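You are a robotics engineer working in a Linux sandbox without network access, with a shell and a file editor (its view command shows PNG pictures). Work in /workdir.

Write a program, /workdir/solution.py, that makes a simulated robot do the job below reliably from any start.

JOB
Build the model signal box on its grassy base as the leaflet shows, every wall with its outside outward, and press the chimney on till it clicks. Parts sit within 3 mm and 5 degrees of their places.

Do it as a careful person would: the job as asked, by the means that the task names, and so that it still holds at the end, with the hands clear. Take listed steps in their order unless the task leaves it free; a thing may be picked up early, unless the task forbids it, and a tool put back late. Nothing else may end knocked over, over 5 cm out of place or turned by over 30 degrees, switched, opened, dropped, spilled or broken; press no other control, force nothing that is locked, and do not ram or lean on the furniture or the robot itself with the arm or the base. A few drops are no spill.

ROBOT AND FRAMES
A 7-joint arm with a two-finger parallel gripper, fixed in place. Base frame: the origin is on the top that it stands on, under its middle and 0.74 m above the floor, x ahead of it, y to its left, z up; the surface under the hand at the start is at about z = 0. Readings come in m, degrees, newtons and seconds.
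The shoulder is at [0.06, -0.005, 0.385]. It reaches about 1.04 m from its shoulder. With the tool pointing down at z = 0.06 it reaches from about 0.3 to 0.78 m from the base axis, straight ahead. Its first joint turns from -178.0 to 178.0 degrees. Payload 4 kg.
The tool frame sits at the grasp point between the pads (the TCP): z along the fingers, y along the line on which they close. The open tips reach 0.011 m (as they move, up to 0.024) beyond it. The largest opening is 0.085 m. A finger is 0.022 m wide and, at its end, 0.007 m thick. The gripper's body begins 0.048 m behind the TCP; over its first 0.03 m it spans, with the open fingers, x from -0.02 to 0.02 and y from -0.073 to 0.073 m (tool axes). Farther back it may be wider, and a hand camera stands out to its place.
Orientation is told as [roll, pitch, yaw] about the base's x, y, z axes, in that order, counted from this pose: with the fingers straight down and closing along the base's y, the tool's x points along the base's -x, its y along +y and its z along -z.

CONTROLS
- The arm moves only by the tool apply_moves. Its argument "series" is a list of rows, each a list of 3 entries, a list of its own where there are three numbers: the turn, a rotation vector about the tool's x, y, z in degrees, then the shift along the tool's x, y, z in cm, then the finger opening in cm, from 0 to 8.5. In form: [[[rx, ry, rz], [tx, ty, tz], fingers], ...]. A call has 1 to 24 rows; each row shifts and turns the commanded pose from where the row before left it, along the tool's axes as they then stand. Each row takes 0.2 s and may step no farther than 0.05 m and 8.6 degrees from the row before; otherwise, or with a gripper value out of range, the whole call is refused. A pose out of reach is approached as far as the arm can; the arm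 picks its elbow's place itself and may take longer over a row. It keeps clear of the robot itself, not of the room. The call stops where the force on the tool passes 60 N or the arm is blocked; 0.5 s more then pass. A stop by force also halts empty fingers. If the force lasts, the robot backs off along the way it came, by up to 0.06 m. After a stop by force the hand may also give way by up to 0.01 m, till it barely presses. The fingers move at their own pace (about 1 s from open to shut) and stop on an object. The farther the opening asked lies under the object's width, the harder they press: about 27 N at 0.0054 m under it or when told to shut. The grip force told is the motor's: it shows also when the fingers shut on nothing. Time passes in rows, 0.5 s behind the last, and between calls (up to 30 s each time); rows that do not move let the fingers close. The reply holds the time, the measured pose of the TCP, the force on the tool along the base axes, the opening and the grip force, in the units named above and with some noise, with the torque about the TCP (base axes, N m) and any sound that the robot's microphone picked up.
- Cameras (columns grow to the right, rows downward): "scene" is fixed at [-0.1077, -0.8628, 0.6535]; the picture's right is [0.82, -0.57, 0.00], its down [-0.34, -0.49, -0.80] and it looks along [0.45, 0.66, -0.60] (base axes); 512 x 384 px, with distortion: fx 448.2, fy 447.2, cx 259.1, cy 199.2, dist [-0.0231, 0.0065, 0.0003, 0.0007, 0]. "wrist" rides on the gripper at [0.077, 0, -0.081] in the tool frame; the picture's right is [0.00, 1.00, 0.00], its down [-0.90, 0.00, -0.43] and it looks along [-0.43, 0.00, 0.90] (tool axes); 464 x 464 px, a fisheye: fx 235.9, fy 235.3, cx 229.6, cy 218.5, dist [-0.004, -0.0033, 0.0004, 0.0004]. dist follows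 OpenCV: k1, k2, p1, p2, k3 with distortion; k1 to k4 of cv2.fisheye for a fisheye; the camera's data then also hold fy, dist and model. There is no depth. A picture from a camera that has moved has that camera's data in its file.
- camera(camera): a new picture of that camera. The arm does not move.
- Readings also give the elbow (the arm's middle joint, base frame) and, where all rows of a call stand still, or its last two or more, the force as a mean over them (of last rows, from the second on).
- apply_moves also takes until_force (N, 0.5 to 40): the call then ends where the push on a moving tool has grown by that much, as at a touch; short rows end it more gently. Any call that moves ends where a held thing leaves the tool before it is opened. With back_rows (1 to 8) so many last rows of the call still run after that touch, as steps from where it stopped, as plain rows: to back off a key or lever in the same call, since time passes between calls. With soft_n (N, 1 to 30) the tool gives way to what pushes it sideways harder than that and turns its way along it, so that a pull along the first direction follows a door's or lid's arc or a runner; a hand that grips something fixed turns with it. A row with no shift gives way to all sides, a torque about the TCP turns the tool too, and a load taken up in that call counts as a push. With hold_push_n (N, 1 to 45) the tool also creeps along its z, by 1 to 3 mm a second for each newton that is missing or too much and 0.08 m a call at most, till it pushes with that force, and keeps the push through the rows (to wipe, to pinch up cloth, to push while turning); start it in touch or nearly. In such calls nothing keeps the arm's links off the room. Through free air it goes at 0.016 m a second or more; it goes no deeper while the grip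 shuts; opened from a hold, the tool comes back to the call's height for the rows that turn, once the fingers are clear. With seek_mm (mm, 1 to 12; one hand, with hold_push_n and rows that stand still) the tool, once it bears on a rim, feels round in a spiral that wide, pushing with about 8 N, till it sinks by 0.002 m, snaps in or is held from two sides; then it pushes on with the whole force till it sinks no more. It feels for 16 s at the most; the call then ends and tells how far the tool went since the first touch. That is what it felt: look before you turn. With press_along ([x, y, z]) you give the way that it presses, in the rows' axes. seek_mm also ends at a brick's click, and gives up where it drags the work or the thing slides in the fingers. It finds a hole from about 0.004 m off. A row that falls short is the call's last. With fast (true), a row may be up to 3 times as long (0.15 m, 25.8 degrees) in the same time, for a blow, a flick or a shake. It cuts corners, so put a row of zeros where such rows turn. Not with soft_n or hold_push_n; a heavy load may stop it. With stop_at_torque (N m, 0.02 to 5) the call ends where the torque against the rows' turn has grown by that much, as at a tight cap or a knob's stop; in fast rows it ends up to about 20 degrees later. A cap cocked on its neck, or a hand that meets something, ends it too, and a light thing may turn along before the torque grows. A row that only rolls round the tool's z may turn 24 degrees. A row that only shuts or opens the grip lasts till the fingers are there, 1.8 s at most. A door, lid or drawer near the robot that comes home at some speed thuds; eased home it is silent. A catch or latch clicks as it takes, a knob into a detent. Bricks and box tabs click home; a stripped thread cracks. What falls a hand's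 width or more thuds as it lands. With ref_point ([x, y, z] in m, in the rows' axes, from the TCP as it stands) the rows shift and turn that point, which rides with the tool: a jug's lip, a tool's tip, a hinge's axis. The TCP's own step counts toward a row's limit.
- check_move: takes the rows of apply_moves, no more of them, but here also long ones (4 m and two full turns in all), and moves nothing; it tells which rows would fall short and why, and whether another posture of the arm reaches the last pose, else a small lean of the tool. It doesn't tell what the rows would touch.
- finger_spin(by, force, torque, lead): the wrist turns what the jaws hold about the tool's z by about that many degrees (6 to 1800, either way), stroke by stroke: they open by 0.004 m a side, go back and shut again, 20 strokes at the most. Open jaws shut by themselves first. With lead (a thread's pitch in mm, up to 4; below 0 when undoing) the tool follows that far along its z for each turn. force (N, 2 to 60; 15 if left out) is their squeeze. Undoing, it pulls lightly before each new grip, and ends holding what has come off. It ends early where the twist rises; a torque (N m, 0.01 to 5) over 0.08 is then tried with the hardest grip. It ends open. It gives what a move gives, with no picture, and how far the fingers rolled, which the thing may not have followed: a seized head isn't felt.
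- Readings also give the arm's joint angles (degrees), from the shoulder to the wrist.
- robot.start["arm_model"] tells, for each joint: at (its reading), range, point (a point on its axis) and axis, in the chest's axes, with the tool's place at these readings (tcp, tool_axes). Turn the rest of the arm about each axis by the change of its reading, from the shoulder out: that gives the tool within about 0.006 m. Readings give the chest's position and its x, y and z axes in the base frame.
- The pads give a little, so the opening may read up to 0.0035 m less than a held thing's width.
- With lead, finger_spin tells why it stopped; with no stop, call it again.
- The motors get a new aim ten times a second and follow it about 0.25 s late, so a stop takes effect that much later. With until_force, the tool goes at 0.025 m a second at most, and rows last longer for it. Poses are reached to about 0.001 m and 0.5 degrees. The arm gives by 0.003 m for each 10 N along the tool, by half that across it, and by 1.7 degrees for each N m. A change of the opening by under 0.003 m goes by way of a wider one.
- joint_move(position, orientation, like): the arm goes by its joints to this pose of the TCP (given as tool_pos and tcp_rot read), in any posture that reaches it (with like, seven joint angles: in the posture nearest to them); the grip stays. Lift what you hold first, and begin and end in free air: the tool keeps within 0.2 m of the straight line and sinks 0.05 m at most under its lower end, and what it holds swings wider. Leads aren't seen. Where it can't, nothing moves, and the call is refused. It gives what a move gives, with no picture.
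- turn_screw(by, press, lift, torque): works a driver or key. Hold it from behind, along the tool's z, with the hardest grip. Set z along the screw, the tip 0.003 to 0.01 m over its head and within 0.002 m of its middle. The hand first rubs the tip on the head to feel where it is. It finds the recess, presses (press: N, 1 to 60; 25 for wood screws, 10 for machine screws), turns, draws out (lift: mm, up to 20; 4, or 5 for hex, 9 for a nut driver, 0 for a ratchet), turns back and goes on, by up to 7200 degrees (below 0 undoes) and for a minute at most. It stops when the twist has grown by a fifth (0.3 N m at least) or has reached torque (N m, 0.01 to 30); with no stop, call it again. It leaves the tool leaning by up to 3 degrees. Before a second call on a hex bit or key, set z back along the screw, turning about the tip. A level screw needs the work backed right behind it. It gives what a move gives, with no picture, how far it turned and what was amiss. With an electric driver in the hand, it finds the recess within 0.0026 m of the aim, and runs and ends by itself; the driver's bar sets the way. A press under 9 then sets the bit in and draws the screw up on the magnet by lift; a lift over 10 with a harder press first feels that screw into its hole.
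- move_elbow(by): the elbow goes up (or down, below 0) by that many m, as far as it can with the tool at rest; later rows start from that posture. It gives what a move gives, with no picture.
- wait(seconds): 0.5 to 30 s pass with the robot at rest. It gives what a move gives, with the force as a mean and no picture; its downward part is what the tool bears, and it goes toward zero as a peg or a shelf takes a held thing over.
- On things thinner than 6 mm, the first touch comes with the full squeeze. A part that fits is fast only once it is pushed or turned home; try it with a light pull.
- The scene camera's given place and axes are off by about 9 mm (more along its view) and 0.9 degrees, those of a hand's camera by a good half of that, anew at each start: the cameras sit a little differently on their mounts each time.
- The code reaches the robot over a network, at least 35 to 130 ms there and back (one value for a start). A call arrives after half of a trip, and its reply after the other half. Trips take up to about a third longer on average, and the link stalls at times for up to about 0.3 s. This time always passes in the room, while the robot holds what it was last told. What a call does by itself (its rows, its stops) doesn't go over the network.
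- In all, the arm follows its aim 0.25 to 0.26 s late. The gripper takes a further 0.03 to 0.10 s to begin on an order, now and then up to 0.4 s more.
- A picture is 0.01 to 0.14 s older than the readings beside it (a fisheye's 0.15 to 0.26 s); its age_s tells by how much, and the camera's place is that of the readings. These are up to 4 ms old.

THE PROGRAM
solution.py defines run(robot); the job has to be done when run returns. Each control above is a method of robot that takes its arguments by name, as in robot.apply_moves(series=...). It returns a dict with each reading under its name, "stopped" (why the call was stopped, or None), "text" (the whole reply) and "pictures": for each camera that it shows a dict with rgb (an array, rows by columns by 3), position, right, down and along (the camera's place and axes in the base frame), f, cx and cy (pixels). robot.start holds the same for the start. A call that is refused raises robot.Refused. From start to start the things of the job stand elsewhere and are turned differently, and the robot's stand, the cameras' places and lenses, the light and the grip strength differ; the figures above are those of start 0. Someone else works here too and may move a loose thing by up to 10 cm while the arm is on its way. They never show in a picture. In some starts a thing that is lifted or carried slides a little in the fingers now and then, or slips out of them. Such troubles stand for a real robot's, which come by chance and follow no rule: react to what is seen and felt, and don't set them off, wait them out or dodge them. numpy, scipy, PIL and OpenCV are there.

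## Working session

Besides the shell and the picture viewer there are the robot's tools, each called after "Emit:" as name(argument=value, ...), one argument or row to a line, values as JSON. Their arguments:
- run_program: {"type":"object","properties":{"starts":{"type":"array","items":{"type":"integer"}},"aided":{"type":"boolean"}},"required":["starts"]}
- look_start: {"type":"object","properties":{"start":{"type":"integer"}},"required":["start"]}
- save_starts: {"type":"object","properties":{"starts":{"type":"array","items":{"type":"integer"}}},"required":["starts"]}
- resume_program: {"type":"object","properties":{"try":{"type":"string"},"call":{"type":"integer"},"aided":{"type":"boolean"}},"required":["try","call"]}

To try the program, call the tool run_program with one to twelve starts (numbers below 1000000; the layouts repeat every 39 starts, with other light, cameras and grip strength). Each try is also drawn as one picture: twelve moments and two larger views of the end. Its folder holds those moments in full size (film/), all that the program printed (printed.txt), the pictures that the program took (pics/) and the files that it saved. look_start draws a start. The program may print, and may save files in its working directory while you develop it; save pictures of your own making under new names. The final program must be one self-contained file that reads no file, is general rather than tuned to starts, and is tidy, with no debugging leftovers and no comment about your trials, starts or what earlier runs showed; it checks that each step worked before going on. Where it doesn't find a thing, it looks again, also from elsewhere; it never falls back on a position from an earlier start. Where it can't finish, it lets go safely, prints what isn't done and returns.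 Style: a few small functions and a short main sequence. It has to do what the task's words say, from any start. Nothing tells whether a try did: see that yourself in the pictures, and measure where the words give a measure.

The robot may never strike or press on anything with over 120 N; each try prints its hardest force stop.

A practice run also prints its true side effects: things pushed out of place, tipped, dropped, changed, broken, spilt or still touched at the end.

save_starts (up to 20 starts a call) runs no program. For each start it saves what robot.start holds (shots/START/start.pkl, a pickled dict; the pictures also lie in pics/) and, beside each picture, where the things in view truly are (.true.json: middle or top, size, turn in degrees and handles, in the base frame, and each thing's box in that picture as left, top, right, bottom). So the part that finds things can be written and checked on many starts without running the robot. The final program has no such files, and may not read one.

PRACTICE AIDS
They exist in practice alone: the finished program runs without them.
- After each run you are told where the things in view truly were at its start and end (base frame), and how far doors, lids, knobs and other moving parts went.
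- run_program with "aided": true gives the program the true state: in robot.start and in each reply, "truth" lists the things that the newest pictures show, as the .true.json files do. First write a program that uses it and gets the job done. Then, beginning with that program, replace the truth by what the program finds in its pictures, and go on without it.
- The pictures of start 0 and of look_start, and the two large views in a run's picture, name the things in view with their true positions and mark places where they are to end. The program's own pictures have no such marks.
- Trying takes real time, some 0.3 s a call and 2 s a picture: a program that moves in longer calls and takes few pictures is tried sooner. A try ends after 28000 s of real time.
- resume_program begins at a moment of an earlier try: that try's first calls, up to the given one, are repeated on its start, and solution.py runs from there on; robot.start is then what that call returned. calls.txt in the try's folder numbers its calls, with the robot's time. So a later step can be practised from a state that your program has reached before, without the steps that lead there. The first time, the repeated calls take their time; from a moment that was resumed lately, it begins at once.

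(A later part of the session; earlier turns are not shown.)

```bash
cd /workdir && cat src/10_geom.py src/20_models.py
```

```text
import collections
import contextlib
import functools
import itertools

import cv2
import numpy as np
from numpy.linalg import inv, norm
from scipy.optimize import linprog
from scipy.spatial.transform import Rotation


# ---------------------------------------------------------------- poses and solids

def pose(at=(0, 0, 0), **turns):
    """A 4x4 pose at a place, turned about its own axes in the order given."""
    T = np.eye(4)
    T[:3, 3] = at
    for axis, angle in turns.items():
        T[:3, :3] = T[:3, :3] @ cv2.Rodrigues(np.radians(angle) * np.eye(3)['xyz'.index(axis)])[0]
    return T


def twist(v):
    """Poses from rows of (shift, rotation vector in degrees)."""
    v = np.asarray(v, float)
    T = np.zeros(v.shape[:-1] + (4, 4))
    T[..., :3, :3] = Rotation.from_rotvec(v[..., 3:], degrees=True).as_matrix()
    T[..., :3, 3] = v[..., :3]
    T[..., 3, 3] = 1
    return T


def untwist(T):
    return np.append(T[:3, 3], Rotation.from_matrix(T[:3, :3]).as_rotvec(degrees=True))


def apart(A, B):
    """Distance and angle between two poses."""
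    v = untwist(inv(A) @ B)
    return norm(v[:3]), norm(v[3:])


def moved(T, points):
    return points @ np.swapaxes(T[..., :3, :3], -1, -2) + T[..., None, :3, 3]


def unit(v):
    return v / (norm(v, axis=-1, keepdims=True) + 1e-12)


def box(size, z, colour, at=(0, 0), top=None):
    """A solid is two rings of corners and a colour."""
    signs = np.array([(-.5, -.5), (.5, -.5), (.5, .5), (-.5, .5)])
    return [np.c_[signs * s + at, np.full(4, h)] for s, h in zip((size, top or size), z)] + [colour]


def drum(width, z, colour, at=(0, 0), sides=16):
    a = np.arange(sides) * 2 * np.pi / sides
    return [np.c_[np.c_[np.cos(a), np.sin(a)] * width / 2 + at, np.full(sides, h)] for h in z] + [colour]


def slab(outline, x, colour):
    """An outline in y and z, drawn out along x."""
    return [np.c_[np.full(len(outline), v), outline] for v in x] + [colour]


class Shape:
    """A union of convex solids, with points along its edges and over its faces."""

    def __init__(self, solids, step=3.0):
        planes, self.first, colours, edges, skin = [], [], [], [], []
        for low, high, colour in solids:
            n, k = len(low), len(planes)
            faces = [np.array([low[i], low[(i + 1) % n], high[(i + 1) % n], high[i]]) for i in range(n)] + [low, high]
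            for corners in faces:
                middle = corners.mean(0)
                areas = np.cross(corners - middle, np.roll(corners, -1, 0) - middle) / 2
                normal = unit(areas.sum(0))
                normal *= np.sign(normal @ (middle - np.r_[low, high].mean(0)))
                skin += [(p, len(planes), a) for p, a in spread(corners, norm(areas, axis=1), step)]
                planes.append(np.r_[normal, -normal @ middle])
            for i in range(n):
                j = (i + 1) % n
                for a, b, f, g in ((low[i], low[j], i, n), (high[i], high[j], i, n + 1), (low[j], high[j], i, j)):
                    count = max(1, round(norm(b - a) / min(step, 2.5)))
                    edges += [(a + (b - a) * (t + .5) / count, unit(b - a), k + f, k + g) for t in range(count)]
            self.first.append(k)
            colours += [COLOUR_NAMES.index(colour)] * len(faces)
        self.planes, self.colours = np.array(planes), np.array(colours)
        self.owner = np.searchsorted(self.first, np.arange(len(planes)), 'right') - 1
        self.corners = np.vstack([ring for solid in solids for ring in solid[:2]])
        self.bounds = np.array(list(itertools.product(*zip(self.corners.min(0), self.corners.max(0)))))
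        self.middle = self.bounds.mean(0)
        self.radius = norm(self.corners - self.middle, axis=1).max()
        edges = [np.array(column) for column in zip(*edges)]
        self.edges = [column[self.distance(edges[0]) > -0.05] for column in edges]
        points, face, area = (np.array(column) for column in zip(*skin))
        outer = self.distance(points + 0.05 * self.planes[face, :3]) > 0
        self.points, self.face, self.area = points[outer], face[outer], area[outer]

    def centre(self):
        """The centre of mass."""
        cells = np.array(list(itertools.product((np.arange(25) + .5) / 25, repeat=3)))
        points = self.bounds[0] + cells * np.ptp(self.bounds, axis=0)
        return points[self.distance(points) < 0].mean(0)

    def distance(self, points):
        """Distance of points from the surface, at least; negative inside."""
        height = points @ self.planes[:, :3].T + self.planes[:, 3]
        return np.maximum.reduceat(height, self.first, axis=1).min(1)

    def cast(self, eye, rays):
        """For each ray the distance to the first face that it meets (or infinity) and that face."""
        slope = (rays @ self.planes[:, :3].T + 1e-9).astype(np.float32)
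        t = -(self.planes[:, :3] @ eye + self.planes[:, 3]).astype(np.float32) / slope
        front = np.where(slope < 0, t, -np.inf)
        enter = np.maximum.reduceat(front, self.first, axis=1)
        leave = np.minimum.reduceat(np.where(slope > 0, t, np.inf), self.first, axis=1)
        depth = np.where((enter < leave) & (enter > 0), enter, np.inf)
        return depth.min(1), np.where(self.owner == depth.argmin(1)[:, None], front, -np.inf).argmax(1)


def spread(corners, areas, step):
    """Evenly spread points on a convex face, each with the area that it stands for."""
    middle = corners.mean(0)
    for a, b, area in zip(corners, np.roll(corners, -1, 0), areas):
        count = int(np.ceil(area / step ** 2))
        for i in range(count):
            out, along = np.sqrt((i + .5) / count), (.5 + i * .618034) % 1
            yield middle + out * (a + along * (b - a) - middle), area / count


# ---------------------------------------------------------------- the kit and the robot

# A tone is (brightness, red - green, blue - green), in logs and against the table top. Each colour has its mean tone,
# the way in which that changes with the light, and its further spread in brightness and in hue.
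COLOURS = {
    'table': (.05, 0, 0, .16, 0, .01, .10, .012),
    'board': (0, .13, -.19, .22, -.01, .03, .12, .022),
    'rail': (-.6, .26, -.36, .43, -.03, .08, .15, .025),
    'grass': (-.59, -.16, -.55, .2, 0, .03, .15, .035),
    'stone': (-.16, .03, .025, .2, -.01, .01, .12, .015),
    'plaster': (-.18, .12, -.12, .2, -.02, .02, .12, .022),
    'white': (.15, .05, -.03, .3, -.005, .015, .12, .02),
    'soot': (-1.45, .47, -.2, .25, -.08, .05, .25, .05),
    'brick': (-.92, .56, -.26, .25, -.11, .06, .28, .06),
    'wood': (-.55, .31, -.34, .23, -.04, .10, .18, .025),
    'green': (-1.15, -.27, -.37, .26, -.04, .04, .2, .07),
    'desk': (-1.4, .37, -.33, .36, -.07, .10, .22, .035),
    'black': (-1.3, .06, -.05, .28, -.02, .05, .16, .025),
    'blue': (-.92, -.03, .17, .28, -.03, .06, .18, .03),
    'steel': (-.36, .02, .05, .25, -.03, .06, .2, .025),
    'slate': (-.63, 0, .06, .18, 0, .01, .12, .016),
    'cream': (-.1, .105, -.18, .26, -.033, .05, .16, .025),
    'glass': (-.4, .05, -.09, .3, -.01, .02, .2, .035),
    'pot': (-.65, .45, -.3, .16, -.13, .12, .26, .03),
    'red': (-.8, .5, -.08, .3, -.23, .04, .26, .06),
    'yellow': (-.6, .17, -.5, .13, -.05, .20, .3, .03),
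    'paper': (.16, .05, -.03, .24, 0, .02, .12, .02),
    'hand': (-1.23, .06, -.06, .48, -.01, .03, .15, .04),
}
COLOUR_NAMES = list(COLOURS)
BLACK, PAPER, HAND = map(COLOUR_NAMES.index, ('black', 'paper', 'hand'))


def posts(z, colour):
    """The four slotted corner posts of a storey."""
    pieces = [((10.3, 10.3), (66.85, 43.85)), ((3.7, 3.8), (59.85, 47.1)),
              ((3.8, 3.7), (70.1, 36.85)), ((3.8, 3.8), (59.9, 36.9))]
    return [box(size, z, colour, np.multiply(at, corner)) for size, at in pieces for corner in CORNERS]


def rim(size, z, colour, at):
    (x, y), (length, width) = at, size
    return ([box((length + 4, 2), z, colour, (x, y + s * (width + 2) / 2)) for s in (-1, 1)]
            + [box((2, width), z, colour, (x + s * (length + 2) / 2, y)) for s in (-1, 1)])


def steps():
    ends = [-35 + 5.83 * i for i in range(10)] + [35]
    return [box((b - a, 22), z, colour, ((a + b) / 2, 0)) for i, (a, b) in enumerate(zip(ends, ends[1:]), 1)
            for z, colour in (((0, 6.2 * i - .8), 'brick'), ((6.2 * i - .8, 6.2 * i), 'stone'))]


def wall(long, brick):
    """A wall whose outside faces -y."""
    length = 122 if long else 76
    if not brick:
        return [box((length, 5), (0, 50), 'cream')]
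    return [box((length, 4.9), (.1, 55.9), 'brick'), box((length - 8, .2), (.1, 55.9), 'white', (0, 2.4)),
            box((length - .2, 4.8), (0, 56), 'plaster')]


def patch(width, z, colour, x=0, through=False):
    """A door, window or band on a wall's outside."""
    return box((width, 5.2 if through else .2), z, colour, (x, 0 if through else -2.5))


CORNERS = list(itertools.product((-1, 1), repeat=2))
RACK_SLOTS = {'plain short wall': (68, 26), 'plain long wall': (-68, 78), 'brick door wall': (68, 78),
              'windowed wall': (-68, 26), 'boarded door wall': (68, -78), 'long boarded wall': (-68, -26),
              'short glazed wall': (68, -26), 'long glazed wall': (-68, -78)}
RACK = [box((270, 210), (0, 6), 'board', (-12, 0))] + [box((98 if x < 0 else 60, 3), (6, 15), 'rail', (x, y + s * 4.7))
                                                       for x, y in RACK_SLOTS.values() for s in (-1, 1)]
PATCHES = {'plain long wall': [patch(24, (.2, 55.8), 'soot')],
           'brick door wall': [patch(16.4, (2, 43.3), 'green')],
           'windowed wall': [patch(21, (19.5, 42), 'glass', x) for x in (-34, 0, 34)],
           'boarded door wall': [patch(68, (16.5, 19), 'green'), patch(16.4, (2, 43.7), 'green', -12.8)],
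           'long boarded wall': [patch(115, (16.5, 19), 'green')],
           'short glazed wall': [patch(68, (16.5, 19), 'green'), patch(64, (19, 45), 'glass', through=True)],
           'long glazed wall': [patch(115, (16.5, 19), 'green'), patch(110, (19, 45), 'glass', through=True)]}
SHAPES = {name: Shape(wall(x < 0, y > 0) + PATCHES.get(name, [])) for name, (x, y) in RACK_SLOTS.items()}
SHAPES.update({
    'base': Shape([box((259, 149), (0, 17.8), 'grass', (-35.7, 0)), box((154, 108), (17.8, 18), 'stone'),
                   box((23.8, 68.5), (17.8, 18), 'plaster', (-150.9, -38.8)), *posts((18, 74), 'brick'),
                   *rim((71.6, 19.6), (18, 20.5), 'stone', (0, 0)), *rim((71.6, 23.6), (18, 20.5), 'plaster', (-113, 11.2)),
                   *[drum(4, (74, 78.5), 'stone', (67 * a, 44 * b), 6) for a, b in CORNERS]], 5),
    'floor': Shape([box((146, 100), (0, 6), 'wood'), box((36, 14), (6, 27), 'desk', (-6, 13)),
                    box((16, 9), (27, 27.3), 'paper', (-6, 13)), *posts((6, 56), 'green'),
                    *rim((61.6, 15.6), (6, 8.5), 'black', (-8, -20)), drum(4, (6, 11), 'black', (38, 18), 6)], 4),
    'roof': Shape([box((146, 100), (0, 8.8), 'slate'), box((162, 116), (8.8, 9), 'slate'),
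                   box((162, 116), (9, 30), 'slate', top=(56, 12)), box((40, 13.5), (27, 47), 'cream'),
                   box((41.8, 14.5), (47, 48), 'stone'), box((16, 16), (12, 25), 'stone', (42, 32)),
                   drum(5, (25, 31), 'stone', (42, 32), 6)], 4),
    'staircase': Shape(steps()),
    'locking frame': Shape([box((70, 17.8), (0, 26), 'blue')]
                           + [box((2, 18.2), (2, 26.2), 'steel', (10.8 * (i - 2.5), 0)) for i in range(6)], 2.5),
    'lever frame': Shape([box((60, 13.8), (0, 14.2), 'black')]
                         + [drum(2.6, (14.2, 27), colour, (10 * (i - 2.5), 0), 6)
                            for i, colour in enumerate('red red black blue black yellow'.split())], 2),
    'stove': Shape([drum(14.8, (0, 22), 'black'), drum(16, (22, 24), 'black'), drum(3.7, (24, 36), 'black', sides=8)], 2),
    'chimney': Shape([box((14, 14), (0, 26), 'brick'), box((16, 16), (26, 28), 'stone'), drum(7, (28, 35), 'pot')], 2),
    'rack': Shape(RACK, 8),
    'full rack': Shape(RACK + [(low + (x, y, 6), high + (x, y, 6), colour) for x, y in RACK_SLOTS.values()
                               for low, high, colour in wall(x < 0, y > 0)], 8),
    'board': Shape([box((260, 310), (0, 6), 'board'), *[box((8, 90), (6, 13), 'rail', (x, -48)) for x in (-90, 0)]], 10),
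    'leaflet': Shape([slab([(-96, 0), (96, 0), (96, 3), (-94, 3)], (-210, 210), 'paper'),
                      slab([(-96, 0), (-90, 0), (48, 262), (42, 265)], (-210, 210), 'paper')], 15),
    'room': Shape([box((40, 1600), (0, 999), 'paper', (20, -760)), box((1600, 40), (0, 999), 'paper', (-800, 20))], 90),
    'stand': Shape([box((226, 370), (70, 100), 'hand', (10, 33)), drum(240, (0, 70), 'hand'),
                    drum(110, (100, 450), 'hand', (60, 0))], 40),
})
SHOULDER = np.array([60., 0, 385])
WRIST = 309.5
HAND_BODY = Shape([drum(90, (-WRIST - 45, -80), 'hand', sides=10), box((42, 96), (-165, -135), 'hand', (60, 0)),
                   box((48, 44), (-130, -80), 'hand', (88, 0))], 10)


def tip(opening):
    """How far the fingertips reach beyond the tool point."""
    return np.sqrt(57.5 ** 2 - (opening / 2 - 5.5) ** 2) - 33


@functools.cache
def hand(opening):
    """The fingers and the palm, in the tool frame."""
    y, z = opening / 2, tip(opening)
    swing = np.arcsin(37 / 57.5) - np.arcsin((y - 5.5) / 57.5) - .12
    knee = np.array([30.6 + 31.7 * np.cos(swing), -83.5 + 31.7 * np.sin(swing)])
    links = [([(y, z), (y + 7, z), (y + 8, z - 37), (y, z - 37)], 11),
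             ([(y + 4, z - 30), (y + 13, z - 27), (y + 32, z - 48), (y + 26, z - 58), (y + 2, z - 47)], 14),
             ([(y + 2, z - 41), (y + 13, z - 42), (20, -82), (7, -75)], 19.5),
             ([(y + 19, z - 47), (y + 32, z - 48), knee + (8, -5), (30, -90)], 14)]
    fingers = [slab(np.multiply(outline, (side, 1)), (-x, x), 'hand') for outline, x in links for side in (-1, 1)]
    return Shape(fingers + [box((62, 84), (-80, -49), 'hand', top=(40, 56))], 4)
```

```bash
cd /workdir && cat src/30_view.py src/32_colour.py src/35_edges.py
```

```text
# ---------------------------------------------------------------- pictures

class View:
    """A picture of the hand camera. Its place is the tool's place times the mount, which all views share."""
    mount = np.eye(4)

    def __init__(self, picture, tool, opening, load=()):
        self.rgb, self.tool = picture['rgb'], tool
        self.carried = [(hand(opening), tool), *((shape, tool @ T) for shape, T in load)]
        self.focal = np.array([picture['f'], picture['fy']])
        self.centre = np.array([picture['cx'], picture['cy']])
        self.bend = np.r_[picture['dist'][::-1], 1]

    @property
    def camera(self):
        return self.tool @ View.mount

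    def lens(self, points):
        """Pixels of points that are given in the camera's frame."""
        off = np.hypot(points[..., 0], points[..., 1]) + 1e-6
        angle = np.arctan2(off, points[..., 2])
        return points[..., :2] * (angle * np.polyval(self.bend, angle ** 2) / off)[..., None] * self.focal + self.centre

    def project(self, points):
        return self.lens(moved(inv(self.camera), points))

    def rays(self, pixels):
        """Directions, in the base frame, in which these pixels look."""
        flat = (pixels - self.centre) / self.focal
        angle = bent = norm(flat, axis=-1, keepdims=True) + 1e-9
        for _ in range(3):
            angle = bent / np.polyval(self.bend, angle ** 2)
        return np.concatenate([flat / bent * np.sin(angle), np.cos(angle)], -1) @ self.camera[:3, :3].T

    def shows(self, pixels):
        """Which pixels lie in the picture and in its lit circle."""
        size = np.array(self.rgb.shape[1::-1])
        return ((pixels > 2) & (pixels < size - 3)).all(-1) & (norm(pixels - self.centre, axis=-1) < 1.02 * self.focal[0])

    def trace(self, pixels, things):
        """Depth, colour and face normal of what these pixels should show of the things, the hand and the table."""
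        eye, rays = self.camera[:3, 3], self.rays(pixels)
        depth = eye[2] / np.maximum(-rays[:, 2], 1e-3)
        colour, normal = np.zeros(len(rays), int), np.tile([0., 0, 1], (len(rays), 1))
        for shape, T in [*things, *self.carried]:
            offset = moved(T, shape.middle[None])[0] - eye
            near = np.flatnonzero((rays @ offset > np.sqrt(max(offset @ offset - shape.radius ** 2, 0)))
                                  | (norm(offset) < shape.radius))
            if len(near):
                d, face = shape.cast(moved(inv(T), eye[None])[0], rays[near] @ T[:3, :3])
                hit = d < depth[near]
                near, face = near[hit], face[hit]
                depth[near], colour[near], normal[near] = d[hit], shape.colours[face], shape.planes[face, :3] @ T[:3, :3].T
        return depth, colour, normal


TONES = np.array([[1 / 3, 1, 0], [1 / 3, -1, -1], [1 / 3, 0, 1]])


def likelihood(tones, colour):
    *numbers, light, hue = COLOURS[COLOUR_NAMES[colour]]
    root = np.linalg.cholesky(np.outer(numbers[3:], numbers[3:]) + np.diag([light, hue, hue]) ** 2)
    off = np.float32(inv(root)) @ np.float32(tones - numbers[:3]).T
    return np.maximum(-3.5 * np.log1p((off ** 2).sum(0) / 4) - np.log(np.diag(root)).sum(), -1)


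def lattice(low, high, step):
    return np.stack(np.meshgrid(*(np.arange(a, b, step) for a, b in zip(low, high))), -1).astype(np.float32)


class Evidence:
    """How much better the pixels of a view fit a shape's colours than they fit the things that are known."""

    def __init__(self, view, shape, things, around=None):
        self.view, self.shape, self.things = view, shape, things
        size = np.array(view.rgb.shape[1::-1])
        self.low, high = np.zeros(2), size
        if around is not None:
            pixels = view.project(around)
            self.low, high = np.clip(pixels.min(0), 0, size - 8).round(), np.clip(pixels.max(0), 8, size)
        self.step = max(1, np.sqrt(np.prod(high - self.low)) / 230)
        self.pixels = lattice(self.low, high, self.step)
        flat, grid = self.pixels.reshape(-1, 2), self.pixels.shape[:2]
        self.rays = view.rays(flat)
        self.depth, colour, normal = view.trace(flat, things)
        self.points = view.camera[:3, 3] + self.rays * self.depth[:, None]
        rgb = cv2.remap(cv2.GaussianBlur(view.rgb.astype(np.float32), (0, 0), .4 * self.step), self.pixels, None, cv2.INTER_LINEAR)
        tones = np.log(rgb.reshape(-1, 3) / self.white(things) + .05) @ TONES

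        def near(mask, width):
            return cv2.dilate(np.uint8(mask).reshape(grid), np.ones((width, width))).ravel() > 0

        fits = np.array([likelihood(tones, k) for k in range(len(COLOURS))])
        doubt = np.array([np.where(near(colour == k, 3), 0, 4.) for k in range(len(COLOURS))])
        doubt[BLACK, near((normal[:, 2] < .5) & (colour != HAND), 5)] *= .25
        gain = np.clip(fits - (fits - doubt).max(0), -3, 4 * ~near((colour == PAPER) | (colour == HAND), 5))
        blurred = np.array([cv2.dilate(g.reshape(grid), np.ones((3, 3))).ravel() - 4.5 for g in gain])
        self.gain = np.float32(np.maximum(gain, blurred) * view.shows(flat) * (fits.max(0) > -1) * (self.points[:, 0] > -80))

    def white(self, things):
        """The table top's colour in this picture: the commonest greyish hue where bare table should be."""
        view = self.view
        pixels = lattice((0, 0), view.rgb.shape[1::-1], 8).reshape(-1, 2)
        depth, colour, _ = view.trace(pixels, things)
        bare = (colour == 0) & view.shows(pixels)
        points = (view.camera[:3, 3] + view.rays(pixels) * depth[:, None])[bare]
        rgb = cv2.blur(view.rgb, (3, 3))[tuple(pixels[bare].astype(int).T[::-1])] + 1.
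        hue = (np.log(rgb) @ TONES)[:, 1:]
        alike = norm(hue[:, None] - hue[::5], axis=2) < .025
        votes = np.where(norm(points, axis=1) < 550, 1, .1) * (norm(hue - (.06, -.14), axis=1) < .12) @ alike
        return np.median(rgb[alike[:, votes.argmax()]], 0)

    def rough(self, poses, count):
        """The gain of many poses at once, from some points on the shape's faces."""
        every = int(len(self.shape.points) / count) + 1
        face, area = self.shape.face[::every], self.shape.area[::every] * every
        seen = (inv(self.view.camera) @ poses).astype(np.float32)
        points = moved(seen, self.shape.points[::every].astype(np.float32))
        far = norm(points, axis=2)
        height = inv(seen)[:, :, 3] @ self.shape.planes[face].T
        x, y = np.moveaxis(((self.view.lens(points) - self.low) / self.step + .5).astype(int), 2, 0)
        rows, columns = self.pixels.shape[:2]
        inside = (x >= 0) & (x < columns) & (y >= 0) & (y < rows)
        at = (y * columns + x) * inside
        weight = area * np.maximum(height, 0) / far ** 3 * (inside & (far < self.depth[at] + 8))
        return (self.gain[self.shape.colours[face], at] * weight).sum(1) * self.view.focal.prod()

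    def exact(self, T):
        """The gain of one pose and the number of pixels that show it."""
        pixels = self.view.project(moved(T, self.shape.corners))
        flat = self.pixels.reshape(-1, 2)
        at = np.flatnonzero(((flat > pixels.min(0) - 8) & (flat < pixels.max(0) + 8)).all(1) & self.view.shows(flat))
        depth, face = self.shape.cast(moved(inv(T), self.view.camera[None, :3, 3])[0], self.rays[at] @ T[:3, :3])
        hit = depth < self.depth[at] + 3
        return np.array([self.gain[self.shape.colours[face[hit]], at[hit]].sum(), hit.sum()]) * self.step ** 2

    def spots(self, count):
        """Places on the table or on known things where much of the shape's colour lies."""
        width = self.shape.radius * self.view.focal[0] / self.view.camera[2, 3] / self.step / 2.5
        gain = self.gain[np.unique(self.shape.colours)].max(0).clip(0) * (norm(self.points, axis=1) < 1000)
        gain = cv2.GaussianBlur(gain.reshape(self.pixels.shape[:2]) ** 2, (0, 0), width)
        peaks = np.flatnonzero((gain == cv2.dilate(gain, np.ones((7, 7)))) & (gain > .3))
        return self.points[peaks[np.argsort(-gain.flat[peaks])[:count]]]


def climb(evidence, poses, play, rounds):
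    """Improves poses by trial and error, each by itself, within a play along and about the base's axes.
    Each round is (how many of the best to keep, trials for each, share of the play). Gives them best first."""
    random, middle = np.random.default_rng(len(poses)), evidence[0].shape.middle
    for keep, trials, share in rounds:
        poses = poses[:keep, None]
        steps = random.normal(size=(len(poses), trials, 6)) * play * share * (np.arange(trials) > 0)[:, None]
        nudges = twist(steps.reshape(-1, 6)).reshape(-1, trials, 4, 4)
        centres = moved(poses, middle[None])
        nudges[..., :3, 3] += (centres - centres @ np.swapaxes(nudges[..., :3, :3], -1, -2))[:, :, 0]
        tried = nudges @ poses
        gain = sum(e.rough(tried.reshape(-1, 4, 4), 100 / share ** .8) for e in evidence).reshape(-1, trials)
        poses = tried[np.arange(len(tried)), gain.argmax(1)][np.argsort(-gain.max(1))]
    return poses


@functools.cache
def rests(name):
    """The ways in which a thing may lie, with its middle over the origin; upright comes first."""
    shape, ways = SHAPES[name], []
    for x, y in (0, 0), (90, 0), (-90, 0), (0, 90), (0, -90), (180, 0):
        T = pose(x=x, y=y) @ pose(-shape.middle)
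        corners = moved(T, shape.corners)
        foot = corners[corners[:, 2] < corners[:, 2].min() + 1.2]
        if not ways or (shape.radius < 75 and np.ptp(foot[:, :2], axis=0).min() > .25 * np.ptp(corners[:, 2])):
            ways.append(pose((0, 0, -foot[:, 2].min())) @ T)
    return ways


@functools.cache
def lies(name):
    """The rests of a thing, and for a wall also the ways in which it may lean on something."""
    leaning = [pose(z=turn, x=slope) @ pose(z=-turn) @ way for way in rests(name)[1:] if name in RACK_SLOTS
               for turn in range(0, 360, 90) for slope in (20, 45)]
    return rests(name) + [pose((0, 0, -moved(T, SHAPES[name].corners)[:, 2].min())) @ T for T in leaning]


def edge_marks(view, shape, T, things, reach):
    """Points on a thing's visible edges, the pixels where the picture has them, the ways across, and which were found."""
    eye = view.camera[:3, 3]
    points, along, f, g = shape.edges
    facing = shape.planes @ inv(T) @ np.r_[eye, 1] > 0
    sharp = (shape.planes[f, :3] * shape.planes[g, :3]).sum(1) < .88
    keep = np.flatnonzero(((facing[f] != facing[g]) | (facing[f] & sharp)) & view.shows(view.project(moved(T, points))))
    keep = keep[::len(keep) // 500 + 1]
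    points, pixels = points[keep], view.project(moved(T, points[keep]))
    along = view.project(moved(T, points + along[keep])) - pixels
    across = unit(along[:, ::-1]) * (1, -1)
    probes = pixels + across * np.array([-1.8, -.5, .5, 1.8])[:, None, None]
    depth, colour, normal = view.trace(probes.reshape(-1, 2), [(shape, T), *things])
    looks = np.c_[colour, normal].reshape(4, -1, 4)
    change = norm(np.diff(looks, axis=0), axis=2) > .5
    keep = (change[1] & ~change[0] & ~change[2] & (norm(along, axis=1) > .15) & (looks[:, :, 0] != HAND).all(0)
            & (depth.reshape(4, -1)[1:3].min(0) > norm(moved(T, points) - eye, axis=1) - 4))
    points, pixels, across, along = points[keep], pixels[keep], across[keep], unit(along[keep])
    if not keep.any():
        return points, pixels, across, keep[keep]
    steps = np.arange(-reach - 1, reach + 1.1, .5)
    grid = (pixels[:, None] + across[:, None] * steps[:, None]).astype(np.float32)
    image = view.rgb.astype(np.float32)
    profile = sum(cv2.remap(image, grid + np.float32(s * along[:, None]), None, cv2.INTER_CUBIC) for s in (-1.5, 0, 1.5)) / 3
    slope = norm(profile[:, 2:] - profile[:, :-2], axis=2)
    steps = steps[2:-2]
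    best = (slope[:, 1:-1] * np.exp(-(steps / reach) ** 2 / 3)).argmax(1)
    rows = np.arange(len(best))
    a, b, c = (slope[rows, best + i] for i in range(3))
    found = (b >= np.maximum(a, c)) & (b > .06 * (profile[rows, best + 2].mean(1) + 15))
    offset = steps[best] + np.clip((a - c) / (a - 2 * b + c - 1e-6), -1, 1) / 4
    return points, pixels + across * offset[:, None], across, found


def align(shape, placed, count, views, things, reaches):
    """Lays a thing's edges on those in the pictures. Its pose is a function of some numbers that are about 1 at most.
    Gives the pose and the share of its edges that were found in place."""
    def misses(v):
        T = placed(v)
        return np.concatenate([((view.project(moved(T, points[found])) - pixels[found]) * across[found]).sum(1)
                               for view, (points, pixels, across, found) in zip(views, marks)])

    v = np.zeros(count)
    for reach in reaches:
        marks = [edge_marks(view, shape, placed(v), things, reach) for view in views]
        for _ in range(4):
            miss = misses(v)
            slopes = np.stack([misses(v + step) - miss for step in np.eye(count) / 100], 1) * 100
            weighted = slopes.T / (1 + (4 * miss / reach) ** 2)
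            v -= np.linalg.solve(weighted @ slopes + np.eye(count), weighted @ miss + v)
    return placed(v), (np.abs(misses(v)) < .7).sum() / (sum(len(mark[0]) for mark in marks) + 10)


def fit_edges(shape, T, views, things, play, reaches=(3, 2, 1.5, 1.5)):
    """Refines a pose. The play says how far it may be off, along and about the thing's own axes."""
    centre = pose(shape.middle)
    return align(shape, lambda v: T @ centre @ twist(v * play) @ inv(centre), 6, views, things, reaches)


def calibrate(shape, T, views, things):
    """Sets the camera's mount so that several views agree on the pose of a thing that lies level."""
    mount = View.mount

    def placed(v):
        View.mount = mount @ twist(v[:6] * (5, 5, 5, .5, .5, .5))
        return T @ pose((5 * v[6], 5 * v[7], 0), z=2 * v[8])

    return align(shape, placed, 9, views, things, (16, 14, 12, 9, 7, 5, 3, 2, 1.5, 1.5))
```

```bash
cd /workdir && cat src/37_find.py src/50_arm.py
```

```text
# ---------------------------------------------------------------- finding things

Sighting = collections.namedtuple('Sighting', 'pose merit colours edges')


def convincing(sighting):
    return sighting.colours > .7 and sighting.edges > .4


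def evidence_near(name, T, views, things, margin=10):
    shape = SHAPES[name]
    ball = (shape.radius + margin) * unit(np.array(list(itertools.product((-1, 0, 1), repeat=3))))
    return [Evidence(view, shape, things, moved(T, shape.middle + ball)) for view in views]


def sunk(shape, T, things):
    """The share of a thing that would lie inside the table or other things."""
    points = moved(T, (shape.points - 1.5 * shape.planes[shape.face, :3])[::len(shape.points) // 200 + 1])
    return np.any([points[:, 2] < 0, *(other.distance(moved(inv(P), points)) < 0 for other, P in things)], 0).mean()


def sighting(T, edges, evidence, trust=1.):
    """A pose with its merit, its gain for each pixel and the share of its edges that were found, less what is sunk."""
    gain, area = sum(e.exact(T) for e in evidence)
    edges *= np.clip(1.1 - 2 * sunk(evidence[0].shape, T, evidence[0].things), 0, 1)
    return Sighting(T, trust * gain * edges ** 2, gain / (area + 20), edges)


def rested(shape, T, things):
    """The pose in which a thing that is about at T comes to rest on the table or on other things."""
    points = moved(T, np.vstack([shape.points[shape.planes[shape.face, :3] @ T[2, :3] < -.5], shape.corners]))
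    centre, support = moved(T, shape.centre[None])[0], np.zeros(len(points))
    eye = centre + (0, 0, 2000)
    rays = unit(points - eye)
    for other, P in things:
        if norm((moved(P, other.middle[None])[0] - centre)[:2]) < other.radius + shape.radius:
            top = eye[2] + rays[:, 2] * other.cast(moved(inv(P), eye[None])[0], rays @ P[:3, :3])[0]
            support = np.where((top > support) & (top < points[:, 2] + 4), top, support)
    x, y, _ = (points - centre).T
    rise, *tilt = linprog([1, 0, 0], np.c_[x * 0 - 1, -y, x], points[:, 2] - support,
                          bounds=[(None, None), (-.2, .2), (-.2, .2)]).x
    return twist([*(centre + (0, 0, rise)), *np.degrees(tilt), 0]) @ pose(-centre) @ T


def slide(shape, T, views, things, reaches=(3, 2, 1.5), play=2):
    """Refines a pose by shifting it level and turning it about the vertical."""
    middle = moved(T, shape.middle[None])[0]
    return align(shape, lambda v: pose(middle + (play * v[0], play * v[1], 0), z=3 * v[2]) @ pose(-middle) @ T,
                 3, views, things, reaches)


def judged(T, evidence, things):
    """The better of two fits near T: one that is free, and one that rests on what is under it and is trusted more."""
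    shape, views = evidence[0].shape, [e.view for e in evidence]
    free = sighting(*fit_edges(shape, T, views, things, np.array((2, 2, 2, 3, 3, 3))), evidence, .55)
    T = free.pose
    for _ in range(2):
        T, edges = slide(shape, rested(shape, T, things), views, things)
    return max(free, sighting(T, edges, evidence), key=lambda s: s.merit)


def settle_big(T, evidence, things):
    """The best sighting near T of a big thing that lies flat on the table."""
    shape, views = evidence[0].shape, [e.view for e in evidence]
    T = pose((*T[:2, 3], 0), z=np.degrees(np.arctan2(T[1, 0], T[0, 0])))
    fits = [slide(shape, T @ pose((x, 0, 0)), views, things, (14, 12, 10, 8, 5, 3, 2), 8) for x in (0, -25, 25)]
    return sighting(*max(fits, key=lambda fit: fit[1]), evidence)


def courses(T, view):
    """Which way the upright joints on a brick wall's outside open, from -1 to 1; 0 if it is not in sight."""
    x, z = np.meshgrid(np.arange(-34, 34, .5), np.arange(6, 50, .25))
    points = moved(T, np.stack([x, 0 * x - 2.5, z], -1))
    face = cv2.remap(np.log(view.rgb[..., 1] + np.float32(5)), np.float32(view.project(points)), None, cv2.INTER_CUBIC)
    joints = np.minimum(np.abs(face - cv2.blur(face, (13, 1))), .2).mean(1, keepdims=True)
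    if unit(points.mean((0, 1)) - view.camera[:3, 3]) @ T[:3, 1] < .3 or not joints.any():
        return 0
    return np.corrcoef(np.gradient(np.median(face, 1)), (joints - cv2.blur(joints, (1, 25))).ravel())[0, 1]


def oriented(name, T, was, views, things):
    """A wall fills the same room in four poses. Gives the one whose looks fit, else the one least turned from how it was."""
    def merit(T):
        bricks = max((courses(T, view) for view in views), key=abs) * {'plain short wall': .3, 'plain long wall': -.3}.get(name, 0)
        return sighting(T, 1, evidence).colours + bricks - apart(T, was)[1] / 1200

    middle, evidence = pose(SHAPES[name].middle), evidence_near(name, T, views, things)
    return max((T @ middle @ turn @ inv(middle) for turn in (pose(), pose(x=180), pose(y=180), pose(z=180))), key=merit)


def ends_found(shape, T, views, things, along):
    """The share that is found in place of those edges which tell where a thing is along a line."""
    hits, total = 0, 3
    for view in views:
        points, pixels, across, found = edge_marks(view, shape, T, things, 1.5)
        here = view.project(moved(T, points))
        weight = np.abs(((view.project(moved(T, points) + along) - here) * across).sum(1))
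        hits, total = hits + weight @ (found & (np.abs(((here - pixels) * across).sum(1)) < .7)), total + weight.sum()
    return hits / total


def settle_wall(name, T, views, things):
    """The best sighting of a wall that stands in a slot, where it may have slid along or leant over."""
    shape, evidence = SHAPES[name], evidence_near(name, T, views, things)
    along, foot = unit(np.cross(T[:3, 1], (0, 0, 1))), moved(T, shape.middle[None])[0]
    foot[2] = moved(T, shape.corners)[:, 2].min()
    shifts, turns = np.array([3 * along + (0, 0, .1), 2 * along + (0, 0, 1)]) @ T[:3, :3]
    play = np.abs(np.r_[shifts + (0, .7, 0), turns]) + .05
    fits = []
    for leaning in 0, -10, 10, -7, 7, -3.5, 3.5, -13, 13:
        if all(edges < .6 for _, edges in fits):
            fits.append(fit_edges(shape, twist([*foot, *leaning * along]) @ pose(-foot) @ T, views, things, play))
    T = max(fits, key=lambda fit: fit[1])[0]
    shifted = [pose(x * along) @ T for x in np.arange(-14, 15, 1.5)]
    shifted.sort(key=lambda T: -ends_found(shape, T, views, things, along))
    fits = [fit_edges(shape, T, views, things, play, (2, 1.5, 1.5)) for T in shifted[:4]]
    return max((sighting(*fit, evidence) for fit in fits), key=lambda s: ends_found(shape, s.pose, views, things, along))


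def settle(name, T, views, things, play=6):
    """The sighting that fits these views best, among the poses near T and their look-alikes."""
    shape, evidence = SHAPES[name], evidence_near(name, T, views, things, 3 * play)
    low = max(moved(T, shape.corners)[:, 2].min(), 0)
    ground = pose((*moved(T, shape.middle[None])[0, :2], low))
    along = T[:3, np.argmax(np.ptp(shape.corners, axis=0) * (np.abs(T[2, :3]) < .7))]
    yaw = np.degrees(np.arctan2(along[1], along[0]))
    poses, slopes = (np.array([ground @ pose(z=yaw + turn) @ way for way in ways(name) for turn in range(0, 360, 90)])
                     for ways in (rests, lies))
    tops = [moved(rested(shape, pose((0, 0, z)) @ poses[-1], things), shape.corners)[:, 2].min() for z in (0, 12)]
    heights = {*np.round(tops), *([0, 6] if low < 10 else [])}
    tilt = min(6, 200 / shape.radius)
    rounds = [(96, 30, 1), (25, 30, .7), (12, 30, .7), (12, 30, .5), (8, 30, .5), (8, 30, .3), (5, 30, .3), (4, 30, .2), (3, 30, .1)]
    level = climb(evidence, np.vstack([pose((0, 0, z - low)) @ poses for z in heights]), np.array([play, play, 0, 0, 0, 2 * tilt]), rounds)
    leaning = climb(evidence, np.vstack([[T], slopes]), np.array([play, play, 5, tilt, tilt, 2 * tilt]), rounds)
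    best = max((judged(T, evidence, things) for T in [*level, *leaning]), key=lambda s: s.merit)
    twin = judged(best.pose @ pose(shape.middle, z=180) @ pose(-shape.middle), evidence, things)
    return twin if twin.colours > best.colours and twin.edges > .8 * best.edges else best


def search(name, views, things, shunned=()):
    """The best sighting of a thing anywhere in these views, away from the shunned places, or None."""
    shape = SHAPES[name]
    evidence = [Evidence(view, shape, things) for view in views]
    spots = [spot for e in evidence for spot in e.spots(5)]
    turns = np.array([pose(z=yaw) @ way for way in lies(name) for yaw in range(0, 360, 30)])
    play = np.array([1, 1, 0, 0, 0, 0]) * (8 + shape.radius / 4) + (0, 0, 0, 0, 0, 15)
    rough = []
    while spots:
        same = norm(np.subtract(spots, spots[0]), axis=1) < 15 + shape.radius / 2
        poses = np.vstack([pose(spot) @ turns for spot in np.array(spots)[same]])
        rounds = [(3000, 1, 1), (300, 6, 1), (40, 12, 1), (20, 16, .6), (10, 20, .4), (6, 30, .25), (4, 30, .15), (3, 30, .08), (2, 30, .04)]
        T = climb(evidence, poses, play, rounds)[0]
        if all(norm(moved(T, shape.middle[None]) - point) > 18 for point in shunned):
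            rough.append((sum(e.exact(T)[0] for e in evidence), T))
        spots = list(np.array(spots)[~same])
    found = []
    for gain, T in sorted(rough, key=lambda pair: -pair[0])[:5]:
        if gain > 0 and not (found and convincing(found[-1]) and found[-1].edges > .55):
            found.append(settle(name, T, views, things) if shape.radius < 120 else settle_big(T, evidence, things))
    return max(found, key=lambda s: s.merit * s.edges, default=None)


def room_corner(views, things):
    """Where the walls of the room meet: the corner of the quadrant that holds the most table and the least wall."""
    steps, gain = np.arange(-1000, 1500, 10), 0
    for view in views:
        e = Evidence(view, SHAPES['room'], things)
        x, y, z = e.points.T
        gain += np.histogram2d(x, y, [steps, steps], weights=e.gain[PAPER] * (z < 1))[0]
    return pose((*steps[list(np.unravel_index(gain.cumsum(0).cumsum(1).argmin(), gain.shape))] + 10, 0))


# ---------------------------------------------------------------- the arm

DOWN = pose(y=180)
SLIDE = 26  # how far a part may slide down in the fingers


class Trouble(Exception):
    """A step did not work."""


def raised(T, by):
    return pose((0, 0, by)) @ T


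def lean(T):
    """How far the tool points off the vertical."""
    return np.degrees(np.arccos(np.clip(-T[..., 2, 2], -1, 1)))


def polar(T):
    """Tool poses as the wrist's bearing, radius and height, the tool's yaw from that bearing, and its tilt."""
    x, y, z = np.moveaxis(T[..., :3, 3] - WRIST * T[..., :3, 2] - SHOULDER, -1, 0)
    bearing, yaw = np.degrees(np.arctan2([y, -T[..., 1, 0] - T[..., 0, 1]], [x, T[..., 1, 1] - T[..., 0, 0]]))
    tilt = lean(T) / (norm(T[..., :2, 2], axis=-1) + 1e-9)
    return np.array([bearing, np.hypot(x, y), z, (yaw - bearing) % 360, T[..., 1, 2] * tilt, -T[..., 0, 2] * tilt])


def from_polar(bearing, radius, z, yaw, *tilt):
    wrist = pose(SHOULDER, z=bearing) @ (radius, 0, z, 1)
    return twist([*wrist[:3], *tilt, 0]) @ pose(z=bearing + yaw) @ DOWN @ pose((0, 0, WRIST))


def wrist_bend(T):
    """The angle by which the tool points below the forearm's line, and the angle between the two."""
    bearing, radius, z = polar(T)[:3]
    span, turn = np.hypot(radius, z), np.radians(bearing)
    droop = np.arccos(np.clip((span ** 2 + 314.4 ** 2 - 420.8 ** 2) / (2 * 314.4 * span), -1, 1)) - np.arctan2(z, radius)
    out, down = np.cos(turn) * T[..., 0, 2] + np.sin(turn) * T[..., 1, 2], -T[..., 2, 2]
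    return np.degrees([np.arctan2(down, out) - droop, np.arccos(np.clip(np.cos(droop) * out + np.sin(droop) * down, -1, 1))])


def reachable(T):
    """Whether the elbow and the wrist joints allow these tool poses."""
    bearing, radius, z, yaw = polar(T)[:4]
    return (radius > 252) & (np.hypot(radius, z) < 716) & (abs(yaw - 180) < 160) & (abs(bearing) < 125) & (wrist_bend(T)[1] < 105)


def line(A, B, step=45):
    """Poses along the straight line from A to B."""
    v = untwist(inv(A) @ B)
    n = int(max(norm(v[:3]) / step, norm(v[3:]) / 8)) + 1
    return [A @ twist(v * i / n) for i in range(1, n + 1)]


def swing(A, B):
    """Poses from A to B round the robot, so that the wrist stays in reach and within its turning range."""
    a, b = polar(A), polar(B)
    for n in itertools.count(len(line(A, B))):
        path = [from_polar(*q) for q in np.linspace(a, b, n + 1)]
        if all(np.less(apart(P, Q), (48, 8.4)).all() for P, Q in zip(path, path[1:])):
            return path[1:]


def gap(points, things, least):
    """How near these points come to the things, where that is less than the given distance."""
    low, high = points.min(0) - least, points.max(0) + least
    for shape, T in things:
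        bounds = moved(T, shape.bounds)
        if (bounds.max(0) > low).all() and (bounds.min(0) < high).all():
            own = (points - T[:3, 3]) @ T[:3, :3]
            own = own[(np.abs(own - shape.middle) < shape.bounds[-1] - shape.middle + max(least, 0)).all(1)]
            least = shape.distance(own).min(initial=least) if len(own) else least
    return least


def clear(T, opening, things, margin, load=(), every=2):
    """Whether the hand at T and its load, even if that has slid down, keep this far from the things and the table."""
    fingers = hand(round(opening))
    parts = [(moved(T, HAND_BODY.points[::every]), margin + 4),
             (moved(T, np.vstack([fingers.points[::every], fingers.corners])), margin),
             *((moved(raised(T @ P, -by), shape.points[::5]), room) for shape, P in load for by, room in ((0, margin), (SLIDE, 1)))]
    return all(gap(points, things, room) >= room and points[:, 2].min() >= min(room, 2) for points, room in parts)


class Arm:
    """Moves the tool through poses and keeps the last readings."""

    def __init__(self, robot):
        self.robot, self.load, self.hold, self.heard = robot, [], None, ''
        self.note(robot.start)
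        self.aim, self.opening = self.tool, min(85, self.width)
        picture = robot.start['pictures']['wrist']
        axes = Rotation.from_matrix(np.c_[picture['right'], picture['down'], picture['along']]).as_rotvec(degrees=True)
        View.mount = inv(self.tool) @ twist([*np.multiply(picture['position'], 1000), *axes])

    def note(self, reply):
        roll, pitch, yaw = reply['tcp_rot']
        self.tool = pose(np.multiply(reply['tool_pos'], 1000), z=yaw, y=pitch, x=roll) @ DOWN
        self.width, self.joints = reply['gripper_width'] * 1000, reply['joint angles']
        self.heard += str(reply.get('heard') or '')

    def rows(self, path):
        moves = [untwist(inv(A) @ B) for A, B in zip(path, path[1:])]
        return [[v[3:].tolist(), (v[:3] / 10).tolist(), self.opening / 10] for v in moves]

    def follow(self, path, rest=0, **options):
        """Goes through the poses and rests for some rows. Tells whether nothing stopped it."""
        path = [self.aim, *path]
        path += path[-1:] * rest
        rows = self.rows(path)
        for i in range(0, len(rows), 24):
            reply = self.robot.apply_moves(series=rows[i:i + 24], **options)
            self.note(reply)
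            aim = path[min(i + 24, len(rows))]
            stopped = reply['stopped'] or np.greater(apart(aim, self.tool), (12, 5)).any()
            self.aim = self.tool if stopped else aim
            if self.load and abs(self.width - self.hold) > 2.5:
                self.hold = self.width
                raise Trouble('it has slipped')
            if stopped:
                return False
        return True

    def creep(self, T, point=(0, 0, 0), within=.35):
        """Brings the tool, and above all a point that rides with it, to a pose that is near.
        The arm rounds its aims, so they are shifted by what is missing till the tool is near enough."""
        for share in 1, 1, .7, .6, .6, .5:
            here, there = moved(np.array([self.tool, T]), np.array([point], float))[:, 0]
            turn = Rotation.from_matrix(T[:3, :3] @ self.tool[:3, :3].T).as_rotvec(degrees=True)
            turn *= norm(turn) > .42
            if norm((there - here) * (1, 1, .3)) < within and not turn.any():
                break
            aim = twist(np.r_[here + share * (there - here), share * turn]) @ pose(-here) @ self.aim
            if not self.follow(line(self.aim, aim), rest=1):
                raise Trouble('the hand met something')

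    def feel(self, shift, force, step=1., rest=0):
        """Moves in small steps till the force has grown by so much. Tells whether it has."""
        count = int(np.ceil(norm(shift) / step))
        path = [pose(np.multiply(shift, i / count)) @ self.aim for i in range(1, count + 1)]
        return not self.follow(path, rest, until_force=force)

    def grip(self, opening):
        self.load, self.opening = [], float(np.clip(opening, 0, 85))
        self.follow([], rest=1)
        self.hold = self.width

    def allows(self, path):
        """Whether the joints can follow these poses."""
        rows = self.rows([self.aim, *path[::-(len(path) // 25 + 1)][::-1]])
        return 'would fall short' not in self.robot.check_move(series=rows)

    def route(self, goal, things):
        """The lowest clear way, above all loose things, to a pose over the goal: direct, or else by a detour near the robot."""
        openings = {round(max(self.width, 0))} | (set() if self.load else {round(self.opening)})
        points = np.vstack([hand(min(openings)).corners, *(moved(P, shape.corners) for shape, P in self.load)])
        for margin, height, detour in itertools.product((14, 4, -4), range(82, 300, 14), (False, True)):
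            up, over = (raised(T, max(0, height - moved(T, points)[:, 2].min())) for T in (self.aim, goal))
            bearing, _, z, yaw = (polar(up) + polar(over))[:4] / 2
            via = from_polar(bearing, 400, z, yaw, 0, 0)
            path = [up, *(swing(up, via) + swing(via, over) if detour else swing(up, over))]
            if all(clear(T, opening, things, margin, self.load, 4) for T in path[::-1] for opening in openings):
                path = line(self.aim, up)[:-1] + path[int(up[2, 3] == self.aim[2, 3]):]
                if self.allows(path):
                    return path
        raise Trouble('there is no clear way')

    def unwind(self, things):
        """Brings a wrist that has flipped over, or an elbow that has strayed, back to the usual posture, high over the table."""
        yaw = np.clip(polar(self.aim)[3] - self.joints[6] / 2, 10, 350)
        there, usual = (from_polar(-50, 330, 200, turn, -19, -16) for turn in (yaw, 180))
        if not self.follow(self.route(there, things), rest=2):
            raise Trouble('the arm was stopped on its way')
        orientation = Rotation.from_matrix((usual @ DOWN)[:3, :3]).as_euler('xyz', degrees=True)
        with contextlib.suppress(self.robot.Refused):
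            self.note(self.robot.joint_move(position=(usual[:3, 3] / 1000).tolist(), orientation=orientation.tolist(),
                                            like=[-50, 15, 0, 120, 0, 22, 0]))
            self.aim = self.tool

    def travel(self, goal, things):
        """Goes over the goal and feels its way down from there."""
        if not self.load and (abs(self.joints[4]) > 100 or abs(self.joints[2]) > 75):
            self.unwind(things)
        path = self.route(goal, things)
        if not self.follow(path, rest=2):
            raise Trouble('the arm was stopped on its way')
        if path[-1][2, 3] > goal[2, 3] + .01 and self.feel(goal[:3, 3] - path[-1][:3, 3], 7, 15, rest=2):
            raise Trouble('the hand met something')

    def look(self):
        return View(self.robot.camera(camera='wrist')['pictures']['wrist'], self.tool, round(max(self.width, 0)), self.load)
```

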